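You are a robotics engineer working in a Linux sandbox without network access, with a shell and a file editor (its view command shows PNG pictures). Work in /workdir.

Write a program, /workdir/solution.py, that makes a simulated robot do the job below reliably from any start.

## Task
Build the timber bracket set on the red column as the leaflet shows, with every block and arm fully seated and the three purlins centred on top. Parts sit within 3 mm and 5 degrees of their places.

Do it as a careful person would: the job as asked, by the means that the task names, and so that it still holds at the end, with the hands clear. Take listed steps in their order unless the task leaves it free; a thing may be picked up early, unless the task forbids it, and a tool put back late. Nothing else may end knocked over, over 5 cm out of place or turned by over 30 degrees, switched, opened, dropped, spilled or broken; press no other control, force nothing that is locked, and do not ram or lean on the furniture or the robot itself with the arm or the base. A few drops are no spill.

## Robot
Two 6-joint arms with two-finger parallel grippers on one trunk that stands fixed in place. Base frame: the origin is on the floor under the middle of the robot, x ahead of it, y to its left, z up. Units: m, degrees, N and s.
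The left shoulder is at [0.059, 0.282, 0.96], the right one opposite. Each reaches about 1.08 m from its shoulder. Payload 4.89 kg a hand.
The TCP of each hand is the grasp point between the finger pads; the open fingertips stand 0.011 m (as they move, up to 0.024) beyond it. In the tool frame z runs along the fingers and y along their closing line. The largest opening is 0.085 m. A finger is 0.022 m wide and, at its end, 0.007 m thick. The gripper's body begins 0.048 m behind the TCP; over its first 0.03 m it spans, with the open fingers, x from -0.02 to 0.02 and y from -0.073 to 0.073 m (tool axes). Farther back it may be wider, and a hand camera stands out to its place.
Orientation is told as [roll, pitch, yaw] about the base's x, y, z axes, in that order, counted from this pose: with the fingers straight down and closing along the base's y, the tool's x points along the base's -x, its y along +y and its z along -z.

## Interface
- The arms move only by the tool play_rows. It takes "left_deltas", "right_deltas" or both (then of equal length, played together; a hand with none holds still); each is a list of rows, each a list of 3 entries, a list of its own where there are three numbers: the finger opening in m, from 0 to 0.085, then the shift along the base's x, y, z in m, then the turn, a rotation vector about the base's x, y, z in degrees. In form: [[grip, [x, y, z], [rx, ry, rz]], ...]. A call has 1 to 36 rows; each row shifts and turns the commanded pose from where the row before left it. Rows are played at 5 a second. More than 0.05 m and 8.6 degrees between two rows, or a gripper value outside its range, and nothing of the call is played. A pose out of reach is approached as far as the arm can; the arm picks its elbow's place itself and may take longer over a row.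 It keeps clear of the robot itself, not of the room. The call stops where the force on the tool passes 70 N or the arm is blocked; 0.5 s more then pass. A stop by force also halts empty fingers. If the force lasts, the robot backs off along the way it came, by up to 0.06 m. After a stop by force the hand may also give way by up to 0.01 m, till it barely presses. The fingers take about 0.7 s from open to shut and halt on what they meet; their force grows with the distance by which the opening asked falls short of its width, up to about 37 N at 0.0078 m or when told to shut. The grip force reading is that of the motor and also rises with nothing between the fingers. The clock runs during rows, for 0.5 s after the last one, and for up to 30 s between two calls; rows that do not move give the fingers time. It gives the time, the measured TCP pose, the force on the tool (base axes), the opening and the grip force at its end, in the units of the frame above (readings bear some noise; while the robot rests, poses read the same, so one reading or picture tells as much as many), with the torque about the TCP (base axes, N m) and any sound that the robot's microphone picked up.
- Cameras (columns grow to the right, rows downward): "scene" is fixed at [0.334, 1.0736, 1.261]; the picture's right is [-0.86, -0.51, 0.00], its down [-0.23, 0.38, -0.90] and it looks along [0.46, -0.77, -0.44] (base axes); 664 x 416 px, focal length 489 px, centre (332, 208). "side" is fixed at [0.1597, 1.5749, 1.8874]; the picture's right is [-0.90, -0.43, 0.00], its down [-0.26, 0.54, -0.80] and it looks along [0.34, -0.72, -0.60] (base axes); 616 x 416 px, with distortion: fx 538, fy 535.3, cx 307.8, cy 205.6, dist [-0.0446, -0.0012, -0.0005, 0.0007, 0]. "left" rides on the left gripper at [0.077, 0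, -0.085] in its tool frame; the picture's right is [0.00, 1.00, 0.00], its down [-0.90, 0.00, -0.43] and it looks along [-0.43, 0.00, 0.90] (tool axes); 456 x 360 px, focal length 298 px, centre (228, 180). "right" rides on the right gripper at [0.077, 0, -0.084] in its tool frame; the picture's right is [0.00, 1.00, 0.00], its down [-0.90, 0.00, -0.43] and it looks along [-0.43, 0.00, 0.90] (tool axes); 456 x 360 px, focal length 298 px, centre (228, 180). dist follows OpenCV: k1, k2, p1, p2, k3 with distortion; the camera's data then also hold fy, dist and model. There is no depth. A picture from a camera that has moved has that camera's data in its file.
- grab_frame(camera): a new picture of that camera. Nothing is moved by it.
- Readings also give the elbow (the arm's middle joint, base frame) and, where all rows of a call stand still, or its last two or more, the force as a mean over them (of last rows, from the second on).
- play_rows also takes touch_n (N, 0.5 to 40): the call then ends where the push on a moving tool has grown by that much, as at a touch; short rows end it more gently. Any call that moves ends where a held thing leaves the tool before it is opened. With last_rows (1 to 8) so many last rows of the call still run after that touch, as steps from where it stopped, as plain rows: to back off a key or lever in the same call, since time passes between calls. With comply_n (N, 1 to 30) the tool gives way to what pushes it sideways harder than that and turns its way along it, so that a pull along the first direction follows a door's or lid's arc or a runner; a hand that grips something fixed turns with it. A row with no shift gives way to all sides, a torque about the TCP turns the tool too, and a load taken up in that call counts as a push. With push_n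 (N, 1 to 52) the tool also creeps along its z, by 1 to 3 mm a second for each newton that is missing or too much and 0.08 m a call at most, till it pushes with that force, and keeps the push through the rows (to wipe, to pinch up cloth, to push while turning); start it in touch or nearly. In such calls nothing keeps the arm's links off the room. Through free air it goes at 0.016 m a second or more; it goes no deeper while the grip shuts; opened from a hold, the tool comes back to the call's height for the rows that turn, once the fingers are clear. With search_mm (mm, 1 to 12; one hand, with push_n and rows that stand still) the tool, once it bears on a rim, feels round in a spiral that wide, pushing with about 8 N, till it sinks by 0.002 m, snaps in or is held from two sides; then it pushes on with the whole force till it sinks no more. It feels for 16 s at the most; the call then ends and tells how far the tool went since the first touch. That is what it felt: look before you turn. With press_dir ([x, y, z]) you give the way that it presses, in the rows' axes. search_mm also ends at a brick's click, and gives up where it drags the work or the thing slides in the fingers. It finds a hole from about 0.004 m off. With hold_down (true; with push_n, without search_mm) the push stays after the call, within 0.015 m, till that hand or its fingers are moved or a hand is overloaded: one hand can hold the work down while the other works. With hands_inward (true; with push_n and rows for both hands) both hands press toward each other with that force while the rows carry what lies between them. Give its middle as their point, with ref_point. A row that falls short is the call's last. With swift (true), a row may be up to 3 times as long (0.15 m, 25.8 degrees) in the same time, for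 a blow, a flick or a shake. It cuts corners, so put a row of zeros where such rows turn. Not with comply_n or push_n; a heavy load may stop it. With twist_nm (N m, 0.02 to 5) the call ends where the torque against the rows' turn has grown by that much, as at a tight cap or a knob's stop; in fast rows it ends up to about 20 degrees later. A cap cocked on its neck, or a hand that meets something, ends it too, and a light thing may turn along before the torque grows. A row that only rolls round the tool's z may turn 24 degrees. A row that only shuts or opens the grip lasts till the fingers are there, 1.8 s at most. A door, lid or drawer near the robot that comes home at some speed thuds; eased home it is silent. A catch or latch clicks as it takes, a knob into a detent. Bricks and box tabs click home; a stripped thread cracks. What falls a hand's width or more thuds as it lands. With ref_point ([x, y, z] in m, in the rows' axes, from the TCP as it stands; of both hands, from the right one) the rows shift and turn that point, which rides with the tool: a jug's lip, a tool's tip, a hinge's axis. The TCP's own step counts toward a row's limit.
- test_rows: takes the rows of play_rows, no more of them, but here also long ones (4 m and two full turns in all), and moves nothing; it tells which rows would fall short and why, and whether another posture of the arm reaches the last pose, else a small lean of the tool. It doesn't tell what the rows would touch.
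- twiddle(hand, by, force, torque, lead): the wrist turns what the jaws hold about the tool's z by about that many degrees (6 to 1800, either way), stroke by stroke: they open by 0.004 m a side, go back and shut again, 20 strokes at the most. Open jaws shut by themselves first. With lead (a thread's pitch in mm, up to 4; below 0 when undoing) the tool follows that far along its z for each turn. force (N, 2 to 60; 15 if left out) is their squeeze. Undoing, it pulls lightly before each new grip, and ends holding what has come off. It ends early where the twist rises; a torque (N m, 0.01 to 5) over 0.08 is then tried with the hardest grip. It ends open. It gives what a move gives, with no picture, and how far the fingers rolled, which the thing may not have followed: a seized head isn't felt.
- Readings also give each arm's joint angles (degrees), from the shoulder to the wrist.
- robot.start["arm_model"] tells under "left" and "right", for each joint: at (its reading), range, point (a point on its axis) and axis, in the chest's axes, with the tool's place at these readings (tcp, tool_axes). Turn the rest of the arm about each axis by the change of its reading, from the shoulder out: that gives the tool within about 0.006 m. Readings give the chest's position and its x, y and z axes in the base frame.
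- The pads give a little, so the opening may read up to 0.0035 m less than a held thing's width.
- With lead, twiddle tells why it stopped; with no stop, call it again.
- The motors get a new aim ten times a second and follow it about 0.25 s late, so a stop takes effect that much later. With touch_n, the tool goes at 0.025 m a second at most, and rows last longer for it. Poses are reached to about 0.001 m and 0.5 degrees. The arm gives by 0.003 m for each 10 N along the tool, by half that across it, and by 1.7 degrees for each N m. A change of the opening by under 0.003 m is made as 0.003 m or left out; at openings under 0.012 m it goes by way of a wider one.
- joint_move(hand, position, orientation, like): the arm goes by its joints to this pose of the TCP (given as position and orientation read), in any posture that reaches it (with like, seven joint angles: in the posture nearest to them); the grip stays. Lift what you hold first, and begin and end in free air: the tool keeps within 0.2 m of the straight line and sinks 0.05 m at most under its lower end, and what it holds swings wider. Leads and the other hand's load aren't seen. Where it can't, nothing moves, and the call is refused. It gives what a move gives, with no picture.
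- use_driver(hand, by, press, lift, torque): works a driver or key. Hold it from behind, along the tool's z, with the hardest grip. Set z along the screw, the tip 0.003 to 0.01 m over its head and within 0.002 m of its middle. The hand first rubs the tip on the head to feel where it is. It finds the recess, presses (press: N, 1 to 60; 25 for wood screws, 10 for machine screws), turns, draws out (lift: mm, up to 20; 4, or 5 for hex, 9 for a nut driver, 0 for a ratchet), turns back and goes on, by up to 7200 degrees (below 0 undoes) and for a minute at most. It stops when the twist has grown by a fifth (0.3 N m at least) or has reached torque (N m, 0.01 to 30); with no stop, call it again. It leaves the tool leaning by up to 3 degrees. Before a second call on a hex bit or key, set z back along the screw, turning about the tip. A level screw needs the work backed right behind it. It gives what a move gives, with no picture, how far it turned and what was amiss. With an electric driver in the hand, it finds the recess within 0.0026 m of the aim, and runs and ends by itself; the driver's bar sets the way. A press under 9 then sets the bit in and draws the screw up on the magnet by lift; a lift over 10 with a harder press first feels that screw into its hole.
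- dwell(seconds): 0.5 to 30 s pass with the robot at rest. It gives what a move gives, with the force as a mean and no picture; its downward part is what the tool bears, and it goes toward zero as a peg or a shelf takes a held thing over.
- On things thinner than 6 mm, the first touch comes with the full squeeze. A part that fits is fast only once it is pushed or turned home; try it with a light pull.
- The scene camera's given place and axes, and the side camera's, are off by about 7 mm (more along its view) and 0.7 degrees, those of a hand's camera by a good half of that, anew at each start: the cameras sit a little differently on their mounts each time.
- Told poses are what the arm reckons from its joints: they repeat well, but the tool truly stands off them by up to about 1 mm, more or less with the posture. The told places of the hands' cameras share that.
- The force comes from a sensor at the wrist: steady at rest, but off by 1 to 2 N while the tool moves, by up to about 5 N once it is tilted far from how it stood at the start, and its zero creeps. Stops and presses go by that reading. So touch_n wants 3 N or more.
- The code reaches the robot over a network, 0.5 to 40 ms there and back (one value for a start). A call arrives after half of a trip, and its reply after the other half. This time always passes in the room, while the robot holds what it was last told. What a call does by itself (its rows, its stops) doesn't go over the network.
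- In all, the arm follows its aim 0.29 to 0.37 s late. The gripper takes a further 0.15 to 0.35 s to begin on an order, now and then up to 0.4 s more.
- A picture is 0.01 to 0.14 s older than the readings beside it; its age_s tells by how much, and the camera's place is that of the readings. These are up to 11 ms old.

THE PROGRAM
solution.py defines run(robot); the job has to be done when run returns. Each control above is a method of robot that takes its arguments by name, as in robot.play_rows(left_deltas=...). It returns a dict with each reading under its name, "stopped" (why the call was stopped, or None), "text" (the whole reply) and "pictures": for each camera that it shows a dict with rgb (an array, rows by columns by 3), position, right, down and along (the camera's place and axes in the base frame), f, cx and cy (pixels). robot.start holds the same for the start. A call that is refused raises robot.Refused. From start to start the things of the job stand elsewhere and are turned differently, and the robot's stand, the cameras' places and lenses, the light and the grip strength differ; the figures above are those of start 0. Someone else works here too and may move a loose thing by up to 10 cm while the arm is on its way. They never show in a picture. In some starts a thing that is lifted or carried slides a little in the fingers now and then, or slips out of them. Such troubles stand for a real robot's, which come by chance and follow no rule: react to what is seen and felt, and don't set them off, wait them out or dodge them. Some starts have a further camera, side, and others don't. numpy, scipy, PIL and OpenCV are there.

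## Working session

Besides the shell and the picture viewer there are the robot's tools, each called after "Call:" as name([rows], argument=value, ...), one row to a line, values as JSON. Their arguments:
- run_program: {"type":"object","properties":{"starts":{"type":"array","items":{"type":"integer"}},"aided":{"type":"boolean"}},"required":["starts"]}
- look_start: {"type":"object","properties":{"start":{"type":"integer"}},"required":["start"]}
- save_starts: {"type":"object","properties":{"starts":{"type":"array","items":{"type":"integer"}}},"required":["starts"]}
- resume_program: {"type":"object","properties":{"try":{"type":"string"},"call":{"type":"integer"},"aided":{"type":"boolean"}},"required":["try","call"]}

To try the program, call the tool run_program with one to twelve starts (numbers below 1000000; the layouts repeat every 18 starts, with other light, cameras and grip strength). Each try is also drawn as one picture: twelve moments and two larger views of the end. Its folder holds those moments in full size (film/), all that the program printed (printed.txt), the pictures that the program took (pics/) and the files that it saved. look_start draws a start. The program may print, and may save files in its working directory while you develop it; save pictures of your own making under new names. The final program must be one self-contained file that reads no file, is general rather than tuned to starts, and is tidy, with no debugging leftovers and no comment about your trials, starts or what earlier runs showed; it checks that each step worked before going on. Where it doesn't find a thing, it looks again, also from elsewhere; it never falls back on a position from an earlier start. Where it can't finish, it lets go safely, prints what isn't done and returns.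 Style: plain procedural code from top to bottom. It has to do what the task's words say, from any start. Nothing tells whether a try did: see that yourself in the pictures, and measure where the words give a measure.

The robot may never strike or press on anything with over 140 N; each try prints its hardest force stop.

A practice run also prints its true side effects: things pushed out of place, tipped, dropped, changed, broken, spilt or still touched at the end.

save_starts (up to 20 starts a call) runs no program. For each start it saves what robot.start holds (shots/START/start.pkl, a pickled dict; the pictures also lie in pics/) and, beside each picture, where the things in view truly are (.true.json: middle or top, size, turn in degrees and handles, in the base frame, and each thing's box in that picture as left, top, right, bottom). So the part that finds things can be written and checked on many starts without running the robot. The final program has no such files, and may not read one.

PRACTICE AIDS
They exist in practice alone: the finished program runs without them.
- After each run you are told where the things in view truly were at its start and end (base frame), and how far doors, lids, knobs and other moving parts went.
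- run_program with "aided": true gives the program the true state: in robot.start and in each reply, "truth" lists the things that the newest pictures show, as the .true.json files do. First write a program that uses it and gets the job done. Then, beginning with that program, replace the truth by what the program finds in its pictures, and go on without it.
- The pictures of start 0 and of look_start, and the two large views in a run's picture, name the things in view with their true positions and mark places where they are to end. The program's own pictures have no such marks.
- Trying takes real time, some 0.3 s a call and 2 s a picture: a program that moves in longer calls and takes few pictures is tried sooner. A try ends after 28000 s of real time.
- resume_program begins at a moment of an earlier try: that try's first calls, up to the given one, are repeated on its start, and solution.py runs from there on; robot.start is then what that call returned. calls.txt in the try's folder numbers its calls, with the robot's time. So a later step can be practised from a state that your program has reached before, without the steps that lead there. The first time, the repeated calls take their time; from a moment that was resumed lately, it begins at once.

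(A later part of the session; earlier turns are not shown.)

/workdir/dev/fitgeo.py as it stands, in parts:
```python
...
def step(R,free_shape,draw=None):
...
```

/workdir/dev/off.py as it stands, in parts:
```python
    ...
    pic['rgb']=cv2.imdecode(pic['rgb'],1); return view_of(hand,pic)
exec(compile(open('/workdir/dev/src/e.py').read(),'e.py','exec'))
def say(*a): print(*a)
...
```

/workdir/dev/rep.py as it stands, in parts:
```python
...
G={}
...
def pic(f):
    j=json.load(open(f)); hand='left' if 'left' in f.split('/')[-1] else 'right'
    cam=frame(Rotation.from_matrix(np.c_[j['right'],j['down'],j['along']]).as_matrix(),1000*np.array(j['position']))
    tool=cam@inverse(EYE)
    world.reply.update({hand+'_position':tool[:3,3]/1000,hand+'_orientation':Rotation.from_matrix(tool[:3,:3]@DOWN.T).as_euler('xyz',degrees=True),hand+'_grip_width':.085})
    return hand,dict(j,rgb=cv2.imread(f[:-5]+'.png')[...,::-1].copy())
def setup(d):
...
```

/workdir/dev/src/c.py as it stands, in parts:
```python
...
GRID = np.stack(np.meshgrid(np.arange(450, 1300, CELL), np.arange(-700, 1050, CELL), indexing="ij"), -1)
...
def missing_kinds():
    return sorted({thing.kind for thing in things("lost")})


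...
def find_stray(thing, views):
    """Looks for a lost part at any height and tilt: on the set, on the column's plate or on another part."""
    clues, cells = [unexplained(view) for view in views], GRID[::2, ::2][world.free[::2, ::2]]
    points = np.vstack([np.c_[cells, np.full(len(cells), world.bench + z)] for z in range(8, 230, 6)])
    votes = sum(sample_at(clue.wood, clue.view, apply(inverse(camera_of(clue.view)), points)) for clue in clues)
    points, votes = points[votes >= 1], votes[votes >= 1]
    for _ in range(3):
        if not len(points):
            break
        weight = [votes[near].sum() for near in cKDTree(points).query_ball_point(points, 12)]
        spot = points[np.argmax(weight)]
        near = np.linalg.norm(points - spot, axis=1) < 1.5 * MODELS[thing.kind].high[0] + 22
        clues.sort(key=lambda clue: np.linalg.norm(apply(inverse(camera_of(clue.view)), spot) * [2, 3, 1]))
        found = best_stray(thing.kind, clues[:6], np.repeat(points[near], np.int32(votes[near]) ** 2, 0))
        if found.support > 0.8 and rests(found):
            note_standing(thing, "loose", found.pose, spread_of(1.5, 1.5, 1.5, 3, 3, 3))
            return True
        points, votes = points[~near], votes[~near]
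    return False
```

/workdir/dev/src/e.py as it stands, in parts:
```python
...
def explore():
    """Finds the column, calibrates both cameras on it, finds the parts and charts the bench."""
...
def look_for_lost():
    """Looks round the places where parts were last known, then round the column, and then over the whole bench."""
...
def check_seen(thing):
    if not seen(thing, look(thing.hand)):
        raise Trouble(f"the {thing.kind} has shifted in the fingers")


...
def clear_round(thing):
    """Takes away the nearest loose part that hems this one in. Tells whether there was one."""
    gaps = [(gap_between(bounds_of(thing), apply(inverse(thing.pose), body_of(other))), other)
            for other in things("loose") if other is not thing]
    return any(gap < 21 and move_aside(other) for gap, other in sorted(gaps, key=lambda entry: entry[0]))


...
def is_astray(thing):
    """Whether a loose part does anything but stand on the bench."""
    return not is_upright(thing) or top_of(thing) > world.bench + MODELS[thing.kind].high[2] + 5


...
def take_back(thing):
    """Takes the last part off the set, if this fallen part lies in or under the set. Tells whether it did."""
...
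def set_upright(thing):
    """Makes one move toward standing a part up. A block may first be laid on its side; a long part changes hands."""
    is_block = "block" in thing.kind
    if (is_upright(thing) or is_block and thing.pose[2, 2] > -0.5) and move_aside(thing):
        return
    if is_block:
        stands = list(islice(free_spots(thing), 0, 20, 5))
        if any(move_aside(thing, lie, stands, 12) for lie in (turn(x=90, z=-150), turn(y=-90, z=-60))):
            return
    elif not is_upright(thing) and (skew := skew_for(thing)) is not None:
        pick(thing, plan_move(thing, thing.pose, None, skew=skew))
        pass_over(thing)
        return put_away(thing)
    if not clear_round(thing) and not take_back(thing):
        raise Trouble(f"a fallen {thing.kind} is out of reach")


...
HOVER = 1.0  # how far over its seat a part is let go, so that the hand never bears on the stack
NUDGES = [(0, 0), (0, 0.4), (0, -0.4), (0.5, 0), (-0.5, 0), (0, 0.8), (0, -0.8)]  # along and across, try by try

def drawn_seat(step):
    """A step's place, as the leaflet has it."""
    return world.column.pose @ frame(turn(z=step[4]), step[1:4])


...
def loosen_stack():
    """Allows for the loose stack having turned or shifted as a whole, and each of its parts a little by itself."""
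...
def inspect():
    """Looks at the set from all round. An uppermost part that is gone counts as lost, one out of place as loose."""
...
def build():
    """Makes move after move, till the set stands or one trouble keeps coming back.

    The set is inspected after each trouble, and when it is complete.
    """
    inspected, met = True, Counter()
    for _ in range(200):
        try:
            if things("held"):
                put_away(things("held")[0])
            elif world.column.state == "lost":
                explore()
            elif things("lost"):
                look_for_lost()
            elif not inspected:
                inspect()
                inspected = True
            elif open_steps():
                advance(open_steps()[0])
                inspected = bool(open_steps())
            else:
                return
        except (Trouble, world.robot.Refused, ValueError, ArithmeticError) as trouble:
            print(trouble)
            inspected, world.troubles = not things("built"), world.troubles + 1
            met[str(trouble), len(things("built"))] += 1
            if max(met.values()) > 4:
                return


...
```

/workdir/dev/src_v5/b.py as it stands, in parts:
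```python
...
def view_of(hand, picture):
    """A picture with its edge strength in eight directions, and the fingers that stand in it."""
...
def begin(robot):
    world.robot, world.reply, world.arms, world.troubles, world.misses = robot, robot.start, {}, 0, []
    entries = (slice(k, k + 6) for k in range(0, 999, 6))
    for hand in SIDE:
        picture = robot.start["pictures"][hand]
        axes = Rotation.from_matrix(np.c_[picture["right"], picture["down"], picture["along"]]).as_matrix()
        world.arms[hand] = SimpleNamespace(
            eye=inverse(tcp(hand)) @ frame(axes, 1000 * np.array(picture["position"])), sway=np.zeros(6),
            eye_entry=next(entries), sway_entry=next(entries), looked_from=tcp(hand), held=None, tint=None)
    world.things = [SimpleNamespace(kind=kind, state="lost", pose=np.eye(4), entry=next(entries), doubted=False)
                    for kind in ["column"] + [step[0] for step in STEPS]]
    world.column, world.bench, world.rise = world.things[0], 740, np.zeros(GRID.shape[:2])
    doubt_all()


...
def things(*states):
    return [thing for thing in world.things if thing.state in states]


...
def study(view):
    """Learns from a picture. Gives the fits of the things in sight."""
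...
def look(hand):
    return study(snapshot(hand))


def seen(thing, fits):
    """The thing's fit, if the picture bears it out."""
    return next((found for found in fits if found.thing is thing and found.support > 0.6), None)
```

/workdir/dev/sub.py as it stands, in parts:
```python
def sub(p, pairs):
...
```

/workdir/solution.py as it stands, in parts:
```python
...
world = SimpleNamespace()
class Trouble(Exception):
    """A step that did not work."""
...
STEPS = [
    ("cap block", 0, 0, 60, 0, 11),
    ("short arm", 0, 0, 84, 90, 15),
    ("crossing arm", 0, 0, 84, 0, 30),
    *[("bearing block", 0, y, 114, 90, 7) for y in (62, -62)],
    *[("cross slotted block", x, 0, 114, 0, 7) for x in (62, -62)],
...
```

View /workdir/dev/a.png

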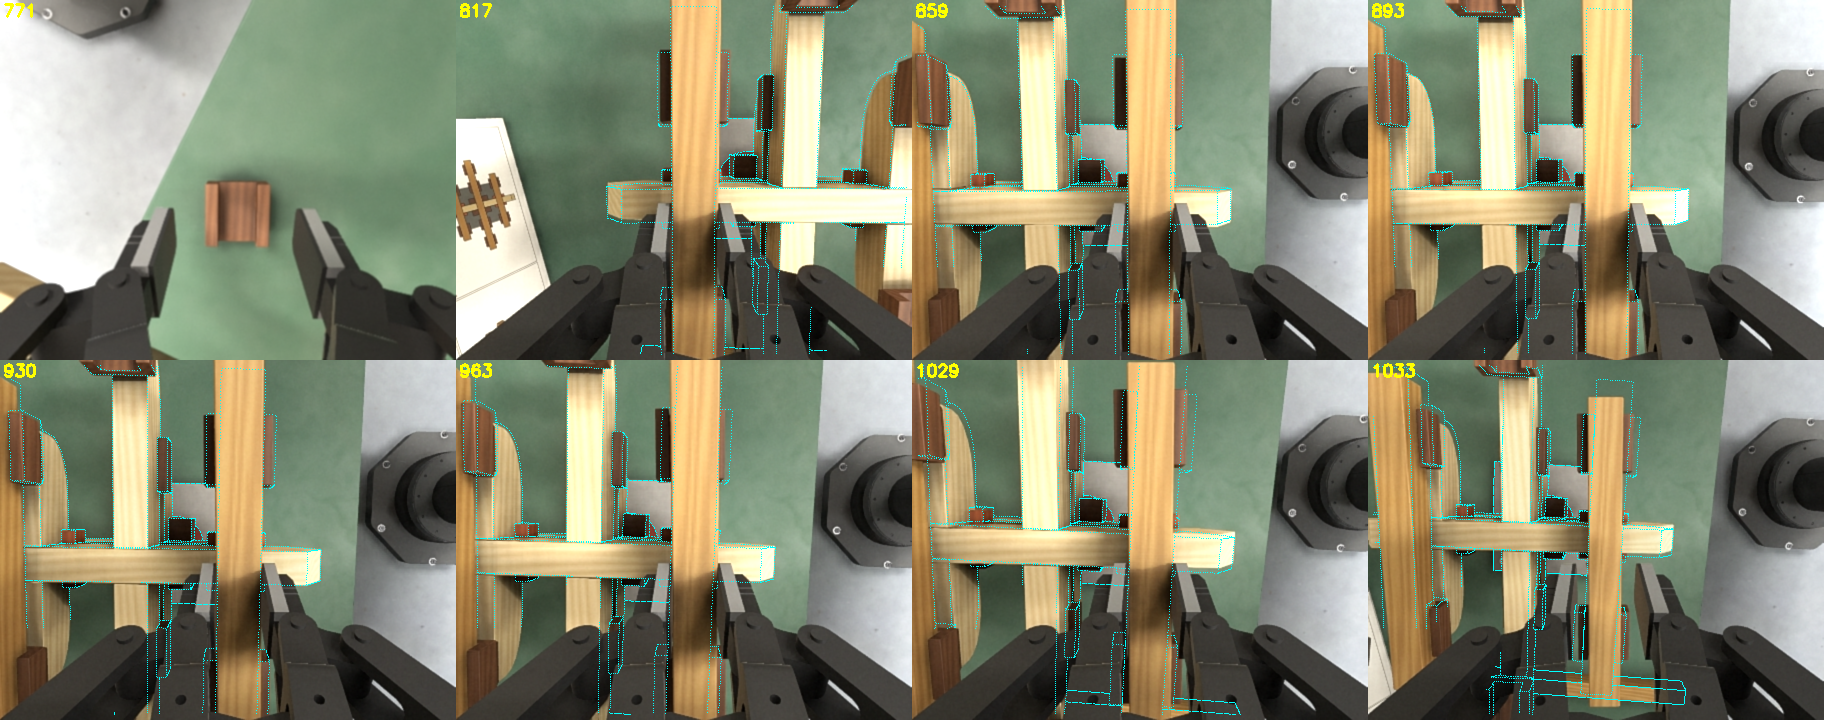

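```bash
cd /workdir/dev; export OMP_NUM_THREADS=1 OPENBLAS_NUM_THREADS=1; cat > /tmp/ed.py <<'E'
from sub import sub
sub('src/b.py',[("""    world.things = [SimpleNamespace(kind=kind, state="lost", pose=np.eye(4), entry=next(entries), doubted=False)
                    for kind in ["column"] + [step[0] for step in STEPS]]
    world.column, world.bench, world.rise = world.things[0], 740, np.zeros(GRID.shape[:2])
""","""    world.things = [SimpleNamespace(kind=kind, state="lost", pose=np.eye(4), entry=next(entries), step=None,
                                    doubted=False) for kind in ["column"] + [step[0] for step in STEPS]]
    world.column, world.bench, world.rise = world.things[0], 740, np.zeros(GRID.shape[:2])
    world.hunts_left = 30  # searches for a part that lies anyhow; each takes long to compute
""")])
sub('src/c.py',[("""        if not len(points):
            break
""","""        if not len(points) or not world.hunts_left:
            break
        world.hunts_left -= 1
""")])
sub('src/e.py',[
("(0.5, 0), (-0.5, 0), (0, 0.8), (0, -0.8)]","(0.5, 0), (-0.5, 0)]"),
("""    if not seen(thing, look(thing.hand)):
        raise Trouble(f"the {thing.kind} has shifted in the fingers")
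""","""    fits = look(thing.hand)
    if not seen(thing, fits):
        raise Trouble(f"the {thing.kind} has shifted in the fingers")
    stack = [found for found in fits if found.thing.state == "built" and found.size > 50]
    if len(stack) > 1 and not any(seen(found.thing, fits) for found in stack):
        raise Trouble("the set does not stand as it did")
"""),
("""    if not clear_round(thing) and not take_back(thing):
        raise Trouble""","""    if not clear_round(thing) and not take_back(thing):
        thing.state = "lost"
        raise Trouble"""),
("""            elif things("lost"):
                look_for_lost()
""","""            elif sum(thing.step is not None for thing in things("lost")) > 5:
                print("the set has fallen apart")
                return
            elif things("lost"):
                look_for_lost()
"""),
("till the set stands or one trouble keeps coming back.","till the set stands, falls apart, or one trouble keeps coming back."),
])
E
PYTHONPATH=. python3 /tmp/ed.py; ./mk.sh final; awk 'length>120' ../solution.py | wc -l
cat > r7.py <<'E'
from rep import *
for d in sys.argv[1:]:
    fs=setup(d); explore(); print(d[-3:],missing_kinds(),sum(is_astray(t) for t in things('loose')),end='; ',flush=True)
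E
cat > r8.py <<'E'
from rep import *
d='../runs/027_start133'; fs=setup(d); explore(); left=list(things('loose'))
for s in STEPS[:-1]:
    t=next(t for t in left if t.kind==s[0]); left=[u for u in left if u is not t]; t.state,t.step,t.pose='built',s,drawn_seat(s)
left[0].state='lost'; loosen_stack()
for n in (859,1042):
    fits=study(view_of(*pic(f'{d}/pics/{n}_left.png'[:-4]+'.json'))); print(n,[round(f.support,2) for f in fits if f.thing.state=='built' and f.size>50])
it=iter((1083,1085,1087,1089)); G['snapshot']=lambda h: view_of(*pic(f'{d}/pics/{next(it)}_left.json'))
inspect(); print('lost of the set',sum(t.step is not None for t in things('lost')))
E
(timeout 170 python3 r7.py ../runs/026_start12? ../runs/026_start13? > /tmp/a.txt 2>&1) & (timeout 40 python3 r8.py; timeout 140 python3 r7.py ../runs/027_start13[2-9] ../runs/027_start14[01]) > /tmp/b.txt 2>&1; wait; cat /tmp/a.txt; echo; cat /tmp/b.txt; echo
```

```text
0
120 [] 0; 121 [] 0; 122 [] 0; 123 [] 0; 124 [] 0; 125 [] 0; 126 [] 0; 127 [] 0; 128 [] 0; 129 [] 0; 130 [] 0; 131 [] 0; 
859 [np.float64(0.89), np.float64(0.89), np.float64(0.25), np.float64(0.97), np.float64(0.97), np.float64(0.85), np.float64(0.93), np.float64(0.77), np.float64(0.87), np.float64(0.51), np.float64(0.91), np.float64(1.0), np.float64(0.88)]
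1042 [np.float64(0.24), np.float64(0.2), np.float64(0.16), np.float64(0.37), np.float64(0.15), np.float64(0.04), np.float64(0.4), np.float64(0.1), np.float64(0.04), np.float64(0.05), np.float64(0.36), np.float64(0.18), np.float64(0.54), np.float64(0.1), np.float64(0.12)]
lost of the set 19
132 [] 0; 133 [] 0; 134 [] 0; 135 [] 0; 136 [] 0; 137 [] 0; 138 [] 0; 139 [] 0; 140 [] 0; 141 [] 0; 
```

Call:
run_program(starts=[147,148,149,150,151,152,153,154,155,156], aided=false)

```text
start 147: the program ran to its end; ended at 1089 s after 722 calls; force stops 0; side effects: none; picture: runs/028_start147/film.png
truly, at the start (base frame, m): large cap block middle [0.888, 0.532, 0.759], turned 37.0 degrees; short bracket arm middle [0.703, 0.295, 0.758], turned -147.0 degrees; crossing bracket arm middle [0.657, 0.103, 0.759], turned -80.0 degrees; cross slotted block middle [0.648, -0.179, 0.751], turned -139.0 degrees; cross slotted block middle [0.749, 0.039, 0.751], turned -152.0 degrees; bearing block middle [0.633, -0.056, 0.751], turned 60.0 degrees; bearing block middle [0.67, -0.279, 0.751], turned -31.0 degrees; long bracket arm middle [0.749, 0.415, 0.759], turned 0.0 degrees; short bracket arm middle [0.883, 0.261, 0.758], turned 122.0 degrees; short bracket arm middle [0.913, 0.072, 0.758], turned -170.0 degrees; beaked cross beam middle [0.773, 0.719, 0.755], turned 9.0 degrees; bearing block middle [0.772, -0.157, 0.751], turned -154.0 degrees; bearing block middle [0.976, -0.161, 0.751], turned -30.0 degrees; bearing block middle [0.801, -0.254, 0.751], turned 107.0 degrees; bearing block middle [0.934, -0.306, 0.751], turned 85.0 degrees; bearing block middle [0.749, -0.068, 0.751], turned 38.0 degrees
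truly, at the end (base frame, m): large cap block middle [0.77, 0.16, 0.819], turned 0.0 degrees; short bracket arm middle [0.77, 0.16, 0.842], turned 90.0 degrees; crossing bracket arm middle [0.77, 0.16, 0.842], turned 180.0 degrees; cross slotted block middle [0.708, 0.161, 0.865], turned 180.0 degrees; cross slotted block middle [0.832, 0.159, 0.865], turned 180.0 degrees; bearing block middle [0.77, 0.098, 0.865], turned 90.0 degrees; bearing block middle [0.772, 0.28, 0.909], turned 89.0 degrees; long bracket arm middle [0.77, 0.161, 0.886], turned -91.0 degrees; short bracket arm middle [0.832, 0.16, 0.886], turned 90.0 degrees; short bracket arm middle [0.708, 0.161, 0.886], turned -90.0 degrees; beaked cross beam middle [0.77, 0.16, 0.883], turned 179.0 degrees; bearing block middle [0.708, 0.099, 0.909], turned 90.0 degrees; bearing block middle [0.832, 0.098, 0.909], turned 90.0 degrees; bearing block middle [0.708, 0.223, 0.909], turned -90.0 degrees; bearing block middle [0.769, 0.041, 0.909], turned 89.0 degrees; bearing block middle [0.771, 0.222, 0.865], turned -91.0 degrees
a cross slotted block is not where it was

start 148: the program ran to its end; ended at 1321 s after 817 calls; force stops 0; side effects: none; picture: runs/028_start148/film.png
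truly, at the start (base frame, m): large cap block middle [0.976, 0.6, 0.759], turned -57.0 degrees; short bracket arm middle [0.657, 0.154, 0.759], turned -83.0 degrees; crossing bracket arm middle [0.73, 0.099, 0.758], turned -94.0 degrees; cross slotted block middle [0.94, -0.297, 0.751], turned 160.0 degrees; cross slotted block middle [0.683, -0.183, 0.751], turned 47.0 degrees; bearing block middle [0.719, -0.102, 0.751], turned 119.0 degrees; bearing block middle [0.731, -0.261, 0.751], turned -140.0 degrees; long bracket arm middle [0.807, 0.367, 0.759], turned -2.0 degrees; short bracket arm middle [1.005, 0.076, 0.758], turned -155.0 degrees; short bracket arm middle [0.817, -0.04, 0.758], turned 64.0 degrees; beaked cross beam middle [0.811, 0.431, 0.755], turned 4.0 degrees; bearing block middle [0.849, -0.188, 0.751], turned -80.0 degrees; bearing block middle [0.776, -0.169, 0.751], turned -41.0 degrees; bearing block middle [0.934, -0.112, 0.751], turned -89.0 degrees; bearing block middle [0.738, -0.041, 0.751], turned 70.0 degrees; bearing block middle [0.858, -0.301, 0.751], turned 161.0 degrees
truly, at the end (base frame, m): large cap block middle [0.82, 0.109, 0.819], turned 180.0 degrees; short bracket arm middle [0.882, 0.109, 0.886], turned 90.0 degrees; crossing bracket arm middle [0.82, 0.109, 0.842], turned 180.0 degrees; cross slotted block middle [0.758, 0.11, 0.865], turned 90.0 degrees; cross slotted block middle [0.882, 0.109, 0.865], turned -90.0 degrees; bearing block middle [0.82, 0.047, 0.865], turned 89.0 degrees; bearing block middle [0.821, 0.229, 0.909], turned 89.0 degrees; long bracket arm middle [0.82, 0.109, 0.886], turned 89.0 degrees; short bracket arm middle [0.758, 0.11, 0.886], turned -90.0 degrees; short bracket arm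 middle [0.82, 0.109, 0.842], turned 89.0 degrees; beaked cross beam middle [0.82, 0.109, 0.883], turned 0.0 degrees; bearing block middle [0.882, 0.046, 0.909], turned 90.0 degrees; bearing block middle [0.758, 0.048, 0.909], turned 90.0 degrees; bearing block middle [0.882, 0.17, 0.909], turned 90.0 degrees; bearing block middle [0.821, 0.171, 0.865], turned 89.0 degrees; bearing block middle [0.818, -0.01, 0.909], turned -91.0 degrees

start 149: the program ran to its end; ended at 1194 s after 716 calls; force stops 0; side effects: none; picture: runs/028_start149/film.png
truly, at the start (base frame, m): large cap block middle [0.827, 0.607, 0.759], turned 12.0 degrees; short bracket arm middle [0.683, 0.191, 0.759], turned -90.0 degrees; crossing bracket arm middle [0.805, -0.009, 0.758], turned -164.0 degrees; cross slotted block middle [0.756, -0.203, 0.751], turned 141.0 degrees; cross slotted block middle [0.995, -0.114, 0.751], turned 175.0 degrees; bearing block middle [0.875, -0.32, 0.751], turned -91.0 degrees; bearing block middle [0.838, -0.235, 0.751], turned -149.0 degrees; long bracket arm middle [0.877, 0.193, 0.758], turned 144.0 degrees; short bracket arm middle [1.011, -0.309, 0.758], turned 127.0 degrees; short bracket arm middle [0.985, 0.015, 0.758], turned -161.0 degrees; beaked cross beam middle [0.826, 0.422, 0.755], turned -1.0 degrees; bearing block middle [0.927, -0.115, 0.751], turned 61.0 degrees; bearing block middle [0.813, -0.118, 0.751], turned 55.0 degrees; bearing block middle [0.744, -0.266, 0.751], turned -171.0 degrees; bearing block middle [0.914, -0.216, 0.751], turned 8.0 degrees; bearing block middle [0.704, 0.078, 0.751], turned -78.0 degrees
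truly, at the end (base frame, m): large cap block middle [0.82, 0.109, 0.819], turned 0.0 degrees; short bracket arm middle [0.82, 0.109, 0.842], turned 90.0 degrees; crossing bracket arm middle [0.82, 0.109, 0.842], turned 180.0 degrees; cross slotted block middle [0.758, 0.109, 0.865], turned -180.0 degrees; cross slotted block middle [0.882, 0.109, 0.865], turned 179.0 degrees; bearing block middle [0.82, -0.01, 0.909], turned 90.0 degrees; bearing block middle [0.758, 0.172, 0.909], turned -90.0 degrees; long bracket arm middle [0.82, 0.109, 0.886], turned 90.0 degrees; short bracket arm middle [0.758, 0.109, 0.886], turned -90.0 degrees; short bracket arm middle [0.882, 0.109, 0.886], turned 89.0 degrees; beaked cross beam middle [0.82, 0.109, 0.883], turned 0.0 degrees; bearing block middle [0.883, 0.171, 0.909], turned -91.0 degrees; bearing block middle [0.82, 0.048, 0.865], turned 90.0 degrees; bearing block middle [0.82, 0.229, 0.909], turned 90.0 degrees; bearing block middle [0.881, 0.047, 0.909], turned -91.0 degrees; bearing block middle [0.82, 0.171, 0.865], turned 90.0 degrees

start 150: the program ran to its end; ended at 1212 s after 742 calls; force stops 0; side effects: none; picture: runs/028_start150/film.png
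truly, at the start (base frame, m): large cap block middle [0.89, 0.455, 0.759], turned -68.0 degrees; short bracket arm middle [0.684, 0.162, 0.758], turned 31.0 degrees; crossing bracket arm middle [0.824, -0.1, 0.758], turned 96.0 degrees; cross slotted block middle [0.648, -0.254, 0.751], turned 61.0 degrees; cross slotted block middle [0.632, -0.156, 0.751], turned 132.0 degrees; bearing block middle [0.908, -0.354, 0.751], turned -47.0 degrees; bearing block middle [0.63, -0.332, 0.751], turned -44.0 degrees; long bracket arm middle [0.743, 0.328, 0.759], turned 4.0 degrees; short bracket arm middle [0.961, -0.21, 0.758], turned -81.0 degrees; short bracket arm middle [0.742, -0.151, 0.758], turned -99.0 degrees; beaked cross beam middle [0.72, 0.391, 0.755], turned 1.0 degrees; bearing block middle [0.725, -0.299, 0.751], turned -118.0 degrees; bearing block middle [0.798, -0.412, 0.751], turned -160.0 degrees; bearing block middle [0.736, -0.03, 0.751], turned 107.0 degrees; bearing block middle [0.954, -0.091, 0.751], turned 157.0 degrees; bearing block middle [0.652, -0.078, 0.751], turned -16.0 degrees
truly, at the end (base frame, m): large cap block middle [0.77, 0.06, 0.819], turned 90.0 degrees; short bracket arm middle [0.77, 0.059, 0.842], turned 90.0 degrees; crossing bracket arm middle [0.769, 0.059, 0.842], turned 0.0 degrees; cross slotted block middle [0.707, 0.06, 0.865], turned 180.0 degrees; cross slotted block middle [0.832, 0.059, 0.865], turned 90.0 degrees; bearing block middle [0.77, 0.179, 0.909], turned 90.0 degrees; bearing block middle [0.707, 0.122, 0.909], turned -90.0 degrees; long bracket arm middle [0.77, 0.059, 0.886], turned 90.0 degrees; short bracket arm middle [0.708, 0.06, 0.886], turned 90.0 degrees; short bracket arm middle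 [0.832, 0.06, 0.886], turned -90.0 degrees; beaked cross beam middle [0.77, 0.06, 0.883], turned 180.0 degrees; bearing block middle [0.708, -0.002, 0.909], turned 91.0 degrees; bearing block middle [0.77, -0.061, 0.909], turned 90.0 degrees; bearing block middle [0.77, 0.121, 0.865], turned 90.0 degrees; bearing block middle [0.832, 0.122, 0.909], turned 90.0 degrees; bearing block middle [0.77, -0.002, 0.865], turned 90.0 degrees
a crossing arm is not where it was

start 151: the program ran to its end; ended at 1371 s after 858 calls; force stops 0; side effects: none; picture: runs/028_start151/film.png
truly, at the start (base frame, m): large cap block middle [0.916, 0.581, 0.759], turned -56.0 degrees; short bracket arm middle [0.822, 0.242, 0.758], turned 172.0 degrees; crossing bracket arm middle [0.659, 0.191, 0.758], turned -131.0 degrees; cross slotted block middle [0.596, -0.127, 0.751], turned 7.0 degrees; cross slotted block middle [0.69, -0.382, 0.751], turned 14.0 degrees; bearing block middle [0.711, -0.17, 0.751], turned -98.0 degrees; bearing block middle [0.82, -0.177, 0.751], turned -155.0 degrees; long bracket arm middle [0.771, 0.379, 0.758], turned 174.0 degrees; short bracket arm middle [0.876, -0.085, 0.759], turned 4.0 degrees; short bracket arm middle [0.826, -0.011, 0.758], turned -10.0 degrees; beaked cross beam middle [0.74, 0.43, 0.755], turned 0.0 degrees; bearing block middle [0.702, -0.052, 0.751], turned 99.0 degrees; bearing block middle [0.617, -0.322, 0.751], turned -63.0 degrees; bearing block middle [0.968, -0.219, 0.751], turned -75.0 degrees; bearing block middle [0.617, -0.013, 0.751], turned 74.0 degrees; bearing block middle [0.672, -0.247, 0.751], turned 31.0 degrees
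truly, at the end (base frame, m): large cap block middle [0.77, 0.11, 0.819], turned -90.0 degrees; short bracket arm middle [0.832, 0.109, 0.886], turned -91.0 degrees; crossing bracket arm middle [0.77, 0.11, 0.842], turned 180.0 degrees; cross slotted block middle [0.832, 0.109, 0.865], turned 180.0 degrees; cross slotted block middle [0.708, 0.11, 0.865], turned 179.0 degrees; bearing block middle [0.707, 0.049, 0.909], turned 90.0 degrees; bearing block middle [0.832, 0.171, 0.909], turned -90.0 degrees; long bracket arm middle [0.77, 0.11, 0.886], turned 90.0 degrees; short bracket arm middle [0.708, 0.111, 0.886], turned 90.0 degrees; short bracket arm middle [0.77, 0.11, 0.842], turned 90.0 degrees; beaked cross beam middle [0.77, 0.11, 0.883], turned -1.0 degrees; bearing block middle [0.77, 0.172, 0.865], turned 90.0 degrees; bearing block middle [0.77, -0.01, 0.909], turned -90.0 degrees; bearing block middle [0.831, 0.047, 0.909], turned -90.0 degrees; bearing block middle [0.77, 0.048, 0.865], turned -90.0 degrees; bearing block middle [0.708, 0.172, 0.909], turned 90.0 degrees

start 152: the program ran to its end; ended at 1073 s after 659 calls; force stops 0; side effects: none; picture: runs/028_start152/film.png
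truly, at the start (base frame, m): large cap block middle [0.696, 0.486, 0.759], turned 135.0 degrees; short bracket arm middle [0.713, 0.131, 0.758], turned -4.0 degrees; crossing bracket arm middle [0.679, 0.012, 0.758], turned 95.0 degrees; cross slotted block middle [0.898, -0.121, 0.751], turned 145.0 degrees; cross slotted block middle [0.735, -0.349, 0.751], turned 2.0 degrees; bearing block middle [0.925, -0.255, 0.751], turned 73.0 degrees; bearing block middle [0.613, -0.274, 0.751], turned -98.0 degrees; long bracket arm middle [0.758, 0.283, 0.759], turned 3.0 degrees; short bracket arm middle [0.767, -0.23, 0.759], turned 0.0 degrees; short bracket arm middle [0.714, -0.154, 0.759], turned 8.0 degrees; beaked cross beam middle [0.781, 0.338, 0.755], turned 1.0 degrees; bearing block middle [0.67, -0.327, 0.751], turned 75.0 degrees; bearing block middle [0.79, -0.473, 0.751], turned 84.0 degrees; bearing block middle [0.706, -0.426, 0.751], turned -175.0 degrees; bearing block middle [0.947, 0.04, 0.751], turned -52.0 degrees; bearing block middle [0.623, -0.4, 0.751], turned -90.0 degrees
truly, at the end (base frame, m): large cap block middle [0.77, 0.01, 0.819], turned 90.0 degrees; short bracket arm middle [0.77, 0.009, 0.842], turned 90.0 degrees; crossing bracket arm middle [0.77, 0.009, 0.842], turned -180.0 degrees; cross slotted block middle [0.831, 0.009, 0.865], turned 90.0 degrees; cross slotted block middle [0.708, 0.009, 0.865], turned -90.0 degrees; bearing block middle [0.77, -0.052, 0.865], turned -90.0 degrees; bearing block middle [0.831, 0.071, 0.909], turned -90.0 degrees; long bracket arm middle [0.77, 0.009, 0.886], turned 90.0 degrees; short bracket arm middle [0.708, 0.009, 0.886], turned 90.0 degrees; short bracket arm middle [0.832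, 0.009, 0.886], turned -90.0 degrees; beaked cross beam middle [0.77, 0.009, 0.883], turned 180.0 degrees; bearing block middle [0.708, -0.053, 0.909], turned -90.0 degrees; bearing block middle [0.77, -0.111, 0.909], turned 91.0 degrees; bearing block middle [0.77, 0.128, 0.909], turned 90.0 degrees; bearing block middle [0.77, 0.071, 0.865], turned -90.0 degrees; bearing block middle [0.708, 0.071, 0.909], turned 90.0 degrees

start 153: the program ran to its end; ended at 1073 s after 695 calls; force stops 0; side effects: none; picture: runs/028_start153/film.png
truly, at the start (base frame, m): large cap block middle [0.903, 0.416, 0.759], turned 85.0 degrees; short bracket arm middle [0.719, 0.183, 0.758], turned -179.0 degrees; crossing bracket arm middle [0.664, -0.007, 0.758], turned -74.0 degrees; cross slotted block middle [0.672, -0.351, 0.751], turned 157.0 degrees; cross slotted block middle [0.801, -0.187, 0.751], turned -31.0 degrees; bearing block middle [1.004, -0.158, 0.751], turned 21.0 degrees; bearing block middle [0.874, -0.344, 0.751], turned 135.0 degrees; long bracket arm middle [0.82, 0.329, 0.759], turned 5.0 degrees; short bracket arm middle [0.67, -0.228, 0.758], turned -95.0 degrees; short bracket arm middle [0.898, 0.127, 0.758], turned -52.0 degrees; beaked cross beam middle [0.74, 0.41, 0.755], turned -12.0 degrees; bearing block middle [0.781, -0.306, 0.751], turned 152.0 degrees; bearing block middle [0.608, -0.146, 0.751], turned 104.0 degrees; bearing block middle [0.859, -0.064, 0.751], turned -82.0 degrees; bearing block middle [0.595, -0.083, 0.751], turned -18.0 degrees; bearing block middle [0.756, -0.059, 0.751], turned 155.0 degrees
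truly, at the end (base frame, m): large cap block middle [0.77, 0.06, 0.819], turned -90.0 degrees; short bracket arm middle [0.77, 0.06, 0.842], turned -90.0 degrees; crossing bracket arm middle [0.769, 0.06, 0.842], turned 180.0 degrees; cross slotted block middle [0.708, 0.06, 0.865], turned 180.0 degrees; cross slotted block middle [0.832, 0.059, 0.865], turned 180.0 degrees; bearing block middle [0.832, -0.002, 0.909], turned 90.0 degrees; bearing block middle [0.77, 0.179, 0.909], turned -90.0 degrees; long bracket arm middle [0.77, 0.06, 0.886], turned -90.0 degrees; short bracket arm middle [0.708, 0.061, 0.886], turned 90.0 degrees; short bracket arm middle [0.832, 0.06, 0.886], turned -90.0 degrees; beaked cross beam middle [0.77, 0.06, 0.883], turned 0.0 degrees; bearing block middle [0.708, 0.122, 0.909], turned -90.0 degrees; bearing block middle [0.708, -0.001, 0.909], turned 90.0 degrees; bearing block middle [0.77, -0.002, 0.865], turned -90.0 degrees; bearing block middle [0.831, 0.121, 0.909], turned 90.0 degrees; bearing block middle [0.77, 0.122, 0.865], turned 90.0 degrees

start 154: the program ran to its end; ended at 1177 s after 733 calls; force stops 0; side effects: none; picture: runs/028_start154/film.png
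truly, at the start (base frame, m): large cap block middle [0.776, 0.199, 0.759], turned 14.0 degrees; short bracket arm middle [0.654, 0.179, 0.758], turned 122.0 degrees; crossing bracket arm middle [0.955, -0.095, 0.758], turned 85.0 degrees; cross slotted block middle [0.659, -0.424, 0.751], turned 178.0 degrees; cross slotted block middle [0.633, -0.322, 0.751], turned 64.0 degrees; bearing block middle [0.629, 0.022, 0.751], turned -169.0 degrees; bearing block middle [0.623, -0.132, 0.751], turned 13.0 degrees; long bracket arm middle [0.727, 0.424, 0.758], turned 175.0 degrees; short bracket arm middle [0.836, -0.164, 0.758], turned 17.0 degrees; short bracket arm middle [0.698, -0.168, 0.758], turned 105.0 degrees; beaked cross beam middle [0.747, 0.297, 0.755], turned -176.0 degrees; bearing block middle [0.717, -0.341, 0.751], turned -4.0 degrees; bearing block middle [1.003, -0.272, 0.751], turned 66.0 degrees; bearing block middle [0.736, -0.049, 0.751], turned -68.0 degrees; bearing block middle [1.023, -0.135, 0.751], turned -12.0 degrees; bearing block middle [0.85, -0.084, 0.751], turned -8.0 degrees
truly, at the end (base frame, m): large cap block middle [0.77, 0.059, 0.819], turned 180.0 degrees; short bracket arm middle [0.77, 0.059, 0.842], turned 90.0 degrees; crossing bracket arm middle [0.769, 0.059, 0.842], turned 0.0 degrees; cross slotted block middle [0.708, 0.059, 0.865], turned 0.0 degrees; cross slotted block middle [0.831, 0.059, 0.865], turned 90.0 degrees; bearing block middle [0.77, 0.121, 0.865], turned 90.0 degrees; bearing block middle [0.708, -0.002, 0.909], turned 90.0 degrees; long bracket arm middle [0.769, 0.059, 0.886], turned -90.0 degrees; short bracket arm middle [0.831, 0.059, 0.886], turned -90.0 degrees; short bracket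 arm middle [0.707, 0.06, 0.886], turned 90.0 degrees; beaked cross beam middle [0.769, 0.059, 0.883], turned 180.0 degrees; bearing block middle [0.769, -0.061, 0.909], turned 90.0 degrees; bearing block middle [0.77, 0.179, 0.909], turned 90.0 degrees; bearing block middle [0.769, -0.003, 0.865], turned -90.0 degrees; bearing block middle [0.831, -0.003, 0.909], turned 90.0 degrees; bearing block middle [0.832, 0.121, 0.909], turned -90.0 degrees
a bearing block is not where it was

start 155: the program ran to its end; ended at 1274 s after 824 calls; force stops 0; side effects: none; picture: runs/028_start155/film.png
truly, at the start (base frame, m): large cap block middle [0.936, 0.481, 0.759], turned -118.0 degrees; short bracket arm middle [0.709, 0.139, 0.758], turned -180.0 degrees; crossing bracket arm middle [0.652, -0.013, 0.758], turned -106.0 degrees; cross slotted block middle [0.702, -0.295, 0.751], turned 94.0 degrees; cross slotted block middle [0.92, -0.038, 0.751], turned 152.0 degrees; bearing block middle [0.648, -0.159, 0.751], turned 75.0 degrees; bearing block middle [0.742, -0.478, 0.751], turned -94.0 degrees; long bracket arm middle [0.77, 0.275, 0.759], turned 3.0 degrees; short bracket arm middle [1.041, -0.276, 0.758], turned -27.0 degrees; short bracket arm middle [0.857, -0.261, 0.758], turned -81.0 degrees; beaked cross beam middle [0.751, 0.344, 0.755], turned -1.0 degrees; bearing block middle [0.619, -0.282, 0.751], turned -140.0 degrees; bearing block middle [0.795, -0.191, 0.751], turned 6.0 degrees; bearing block middle [0.712, -0.408, 0.751], turned -108.0 degrees; bearing block middle [0.824, -0.127, 0.751], turned -150.0 degrees; bearing block middle [0.761, -0.099, 0.751], turned 64.0 degrees
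truly, at the end (base frame, m): large cap block middle [0.77, 0.01, 0.819], turned 90.0 degrees; short bracket arm middle [0.77, 0.01, 0.842], turned -90.0 degrees; crossing bracket arm middle [0.769, 0.01, 0.842], turned 0.0 degrees; cross slotted block middle [0.708, 0.01, 0.865], turned -1.0 degrees; cross slotted block middle [0.832, 0.009, 0.865], turned 89.0 degrees; bearing block middle [0.708, -0.052, 0.909], turned 90.0 degrees; bearing block middle [0.77, -0.111, 0.909], turned 90.0 degrees; long bracket arm middle [0.77, 0.009, 0.886], turned 90.0 degrees; short bracket arm middle [0.708, 0.01, 0.886], turned 90.0 degrees; short bracket arm middle [0.832, 0.009, 0.886], turned 90.0 degrees; beaked cross beam middle [0.77, 0.009, 0.883], turned 179.0 degrees; bearing block middle [0.708, 0.072, 0.909], turned 90.0 degrees; bearing block middle [0.832, 0.07, 0.909], turned -90.0 degrees; bearing block middle [0.77, 0.129, 0.909], turned 90.0 degrees; bearing block middle [0.769, -0.052, 0.865], turned -90.0 degrees; bearing block middle [0.77, 0.072, 0.865], turned 90.0 degrees
a crossing arm slipped out of the fingers
a bearing block is not where it was

start 156: the program ran to its end; ended at 1195 s after 745 calls; force stops 0; side effects: none; picture: runs/028_start156/film.png
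truly, at the start (base frame, m): large cap block middle [0.915, 0.426, 0.759], turned -98.0 degrees; short bracket arm middle [0.63, 0.028, 0.758], turned 95.0 degrees; crossing bracket arm middle [0.684, -0.114, 0.758], turned -166.0 degrees; cross slotted block middle [0.798, -0.253, 0.751], turned -87.0 degrees; cross slotted block middle [0.902, -0.012, 0.751], turned -51.0 degrees; bearing block middle [0.727, -0.37, 0.751], turned 12.0 degrees; bearing block middle [0.939, -0.154, 0.751], turned -96.0 degrees; long bracket arm middle [0.796, 0.345, 0.759], turned -2.0 degrees; short bracket arm middle [0.956, -0.098, 0.758], turned 175.0 degrees; short bracket arm middle [0.647, -0.311, 0.758], turned -63.0 degrees; beaked cross beam middle [0.701, 0.41, 0.755], turned 174.0 degrees; bearing block middle [0.841, -0.104, 0.751], turned 4.0 degrees; bearing block middle [0.739, -0.248, 0.751], turned -175.0 degrees; bearing block middle [0.635, -0.425, 0.751], turned 91.0 degrees; bearing block middle [0.786, -0.415, 0.751], turned -30.0 degrees; bearing block middle [0.991, -0.252, 0.751], turned 57.0 degrees
truly, at the end (base frame, m): large cap block middle [0.77, 0.06, 0.819], turned 90.0 degrees; short bracket arm middle [0.769, 0.06, 0.842], turned 90.0 degrees; crossing bracket arm middle [0.769, 0.06, 0.842], turned 0.0 degrees; cross slotted block middle [0.708, 0.06, 0.865], turned 180.0 degrees; cross slotted block middle [0.832, 0.06, 0.865], turned -90.0 degrees; bearing block middle [0.708, 0.122, 0.909], turned 90.0 degrees; bearing block middle [0.832, 0.121, 0.909], turned -90.0 degrees; long bracket arm middle [0.77, 0.059, 0.886], turned 90.0 degrees; short bracket arm middle [0.832, 0.059, 0.886], turned -90.0 degrees; short bracket arm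 middle [0.708, 0.06, 0.886], turned 90.0 degrees; beaked cross beam middle [0.77, 0.06, 0.883], turned 180.0 degrees; bearing block middle [0.77, 0.122, 0.865], turned -90.0 degrees; bearing block middle [0.708, -0.002, 0.909], turned -90.0 degrees; bearing block middle [0.77, -0.06, 0.909], turned 90.0 degrees; bearing block middle [0.77, 0.179, 0.909], turned 90.0 degrees; bearing block middle [0.831, -0.003, 0.909], turned 90.0 degrees
a short arm is not where it was
```

```bash
cd /workdir; export OMP_NUM_THREADS=1 OPENBLAS_NUM_THREADS=1; timeout 400 python3 dev/meas.py 028 147,770,160 148,820,109.5 149,820,109.5 150,770,60 151,770,110 152,770,9.5 153,770,60 154,770,59.5 155,770,10 156,770,60
```

```text
147 reg 0.85 | purlins xyz [ 0.2 -0.7  0. ] 1.1deg s0.98 [ 0.1 -1.2 -0.6] 1.4deg s0.97 [ 0.3  0.  -0.4] 1.2deg s0.93 | top blocks max 1.1mm 2.4deg s0.85
148 reg 0.74 | purlins xyz [ 1.6  0.5 -0.2] 2.4deg s0.97 [ 0.4  0.3 -0.4] 0.8deg s0.96 [ 0.6  1.2 -0.7] 2.6deg s0.95 | top blocks max 2.8mm 5.4deg s0.76
149 reg 0.70 | purlins xyz [-1.8 -1.7  7.6] 1.1deg s0.80 [0.5 0.4 1.1] 0.6deg s0.96 [0.5 0.  4.7] 3.6deg s0.93 | top blocks max 8.1mm 9.4deg s0.84
150 reg 0.87 | purlins xyz [ 0.5  0.2 -0.2] 0.5deg s0.96 [0.3 0.2 0.5] 1.2deg s0.97 [ 0.4 -0.8  0.1] 0.7deg s0.97 | top blocks max 0.8mm 1.3deg s0.89
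151 reg 0.88 | purlins xyz [-0.1  0.5 -0.2] 0.4deg s0.96 [ 0.3 -0.2  0.1] 1.2deg s0.95 [ 0.7  0.6 -0. ] 0.9deg s0.99 | top blocks max 1.1mm 0.7deg s0.91
152 reg 0.87 | purlins xyz [ 0.3  0.9 -0.3] 0.6deg s0.98 [ 0.3 -0.3 -0.4] 1.2deg s0.99 [ 0.1 -0.3 -0.4] 1.0deg s0.98 | top blocks max 1.6mm 2.4deg s0.92
153 reg 0.80 | purlins xyz [ 0.2 -0.7 -0.1] 1.2deg s0.96 [ 0.3 -0.1 -0.6] 1.0deg s0.96 [ 0.8 -0.4 -0.6] 2.3deg s0.97 | top blocks max 1.0mm 1.9deg s0.86
154 reg 0.91 | purlins xyz [ 0.3  0.7 -0.3] 0.3deg s0.97 [0.3 0.6 0.5] 1.3deg s0.98 [ 0.5 -0.2  0.1] 0.7deg s0.97 | top blocks max 0.8mm 0.8deg s0.91
155 reg 0.87 | purlins xyz [ 0.2  0.4 -0.2] 0.8deg s0.97 [ 0.2 -0.5 -0.3] 1.2deg s0.97 [ 0.6  0.2 -0.3] 1.5deg s0.98 | top blocks max 1.1mm 2.1deg s0.91
156 reg 0.90 | purlins xyz [-0.  0. -0.] 0.5deg s0.97 [ 0.5 -0.5 -0.4] 1.6deg s0.98 [-0.  -0.9 -0.3] 1.1deg s0.98 | top blocks max 1.1mm 2.2deg s0.92
```

```bash
cd /workdir; cat dev/meas.py; wc solution.py; python3 -c "import ast;ast.parse(open('solution.py').read());print('ok')"
```

```text
import sys, glob, json, re, numpy as np, cv2
sys.dont_write_bytecode=True
sys.path.insert(0,'/workdir')
import solution as S
from solution import *
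np.set_printoptions(precision=1,suppress=True,linewidth=200)
def measure_run(d, col):
    fs=sorted(glob.glob(d+'/pics/*_*.json'),key=lambda f:int(f.split('/')[-1].split('_')[0]))
    fs=[f for f in fs if 'true' not in f][-4:]
    column=frame(place=(col[0],col[1],739.7))
    parts=[(s[0],column@frame(turn(z=s[4]),s[1:4])) for s in STEPS]
    eye=frame(np.c_[[0,1,0],[-.9,0,-.43],[-.43,0,.9]],(77,0,-85)); eye[:3,:3]=Rotation.from_matrix(eye[:3,:3]).as_matrix()
    views=[]
    for f in fs:
        j=json.load(open(f)); hand='left' if 'left' in f.split('/')[-1] else 'right'
        cam=frame(Rotation.from_matrix(np.c_[j['right'],j['down'],j['along']]).as_matrix(),1000*np.array(j['position']))
        world.reply={hand+'_position':[0,0,0],hand+'_orientation':[0,0,0],hand+'_grip_width':.085}
        world.arms={h:SimpleNamespace(eye=eye,sway=np.zeros(6)) for h in SIDE}
        v=view_of(hand,dict(j,rgb=cv2.imread(f[:-5]+'.png')[...,::-1].copy())); v.tool=cam@inverse(eye)
        # register on everything but the purlins, as one rigid body
        ref=raised(column,130)
        first,best=v.tool,None
        for trial in range(6):
            v.tool=first if best is None else moved(best[1],np.random.default_rng(trial).normal(size=6)*[1.5,1.5,3,.4,.4,.4])
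            for sig in (4,2,2,1,1,1):
                shown=[(k,inverse(camera_of(v))@p) for k,p in [('column',column)]+parts]
                os_=outlines_of(v,shown); keep=[(o,p) for o,(k,p) in zip(os_,[('column',column)]+parts) if 'purlin' not in k and len(o.point)]
                L=inverse(ref)
                o=SimpleNamespace(point=np.vstack([apply(L@p,o.point) for o,p in keep]),along=np.vstack([o.along@(L@p)[:3,:3].T for o,p in keep]),
                   **{n:np.concatenate([getattr(o,n) for o,p in keep]) for n in ('spots','normals','rim','span','clear')})
                r=fit(v,o,ref,spread_of(sig,sig,sig,1,1,1))
                v.tool=ref@inverse(r.pose)@v.tool
            if best is None or r.support>best[0].support: best=r,v.tool
        r,v.tool=best
        v.sup=r.support; views.append(v)
    out=[]
    for i,(k,p) in enumerate(parts):
        if not('purlin' in k or (k=='bearing block' and STEPS[i][3]>150)): continue
        others=[SimpleNamespace(kind=a,pose=b,state='built') for n,(a,b) in enumerate(parts) if n!=i]
        pose=p
        for doubt in (spread_of(3,3,3,3,3,3),spread_of(2,2,2,2,2,2),spread_of(2,2,2,2,2,2)):
            fits=[fit(*s,pose,doubt) for s in sights_of(views,k,pose,others)]
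            info,pull=sum(f.info for f in fits),sum(f.pull for f in fits)
            pose=moved(pose,doubt@np.linalg.solve(np.eye(6)+info@doubt,pull))
        out.append((k,difference(pose,p),np.average([f.support for f in fits],weights=[f.size for f in fits])))
    return views,out,parts,column
if __name__=='__main__':
    tiles=[]
    for a in sys.argv[2:]:
        s,x,y=a.split(',')
        views,out,parts,column=measure_run(f'/workdir/runs/{sys.argv[1]}_start{s}',(float(x),float(y)))
        print(s,'reg %.2f'%min(v.sup for v in views),'| purlins xyz',*['%s %.1fdeg s%.2f'%(d[:3],np.linalg.norm(d[3:]),u) for k,d,u in out if 'purlin' in k],
              '| top blocks max %.1fmm %.1fdeg s%.2f'%(max(np.linalg.norm(d[:3]) for k,d,u in out if 'block' in k),max(np.linalg.norm(d[3:]) for k,d,u in out if 'block' in k),min(u for k,d,u in out if 'block' in k)))
        v=views[0]; im=np.clip(v.image*1.15,0,255).astype(np.uint8).copy()
        for o in outlines_of(v,[(k,inverse(camera_of(v))@p) for k,p in parts]):
            for q in np.round(o.spots[::2]).astype(int): im[q[1],q[0]]=(0,255,255)
        im=im[...,::-1].copy(); cv2.putText(im,s,(5,22),0,0.8,(0,255,255),2); tiles.append(im)
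    tiles+=[tiles[0]*0]*(-len(tiles)%4)
    cv2.imwrite('/workdir/dev/a.png',np.vstack([np.hstack(tiles[i:i+4]) for i in range(0,len(tiles),4)]))
 1851 10965 87014 solution.py
ok
```

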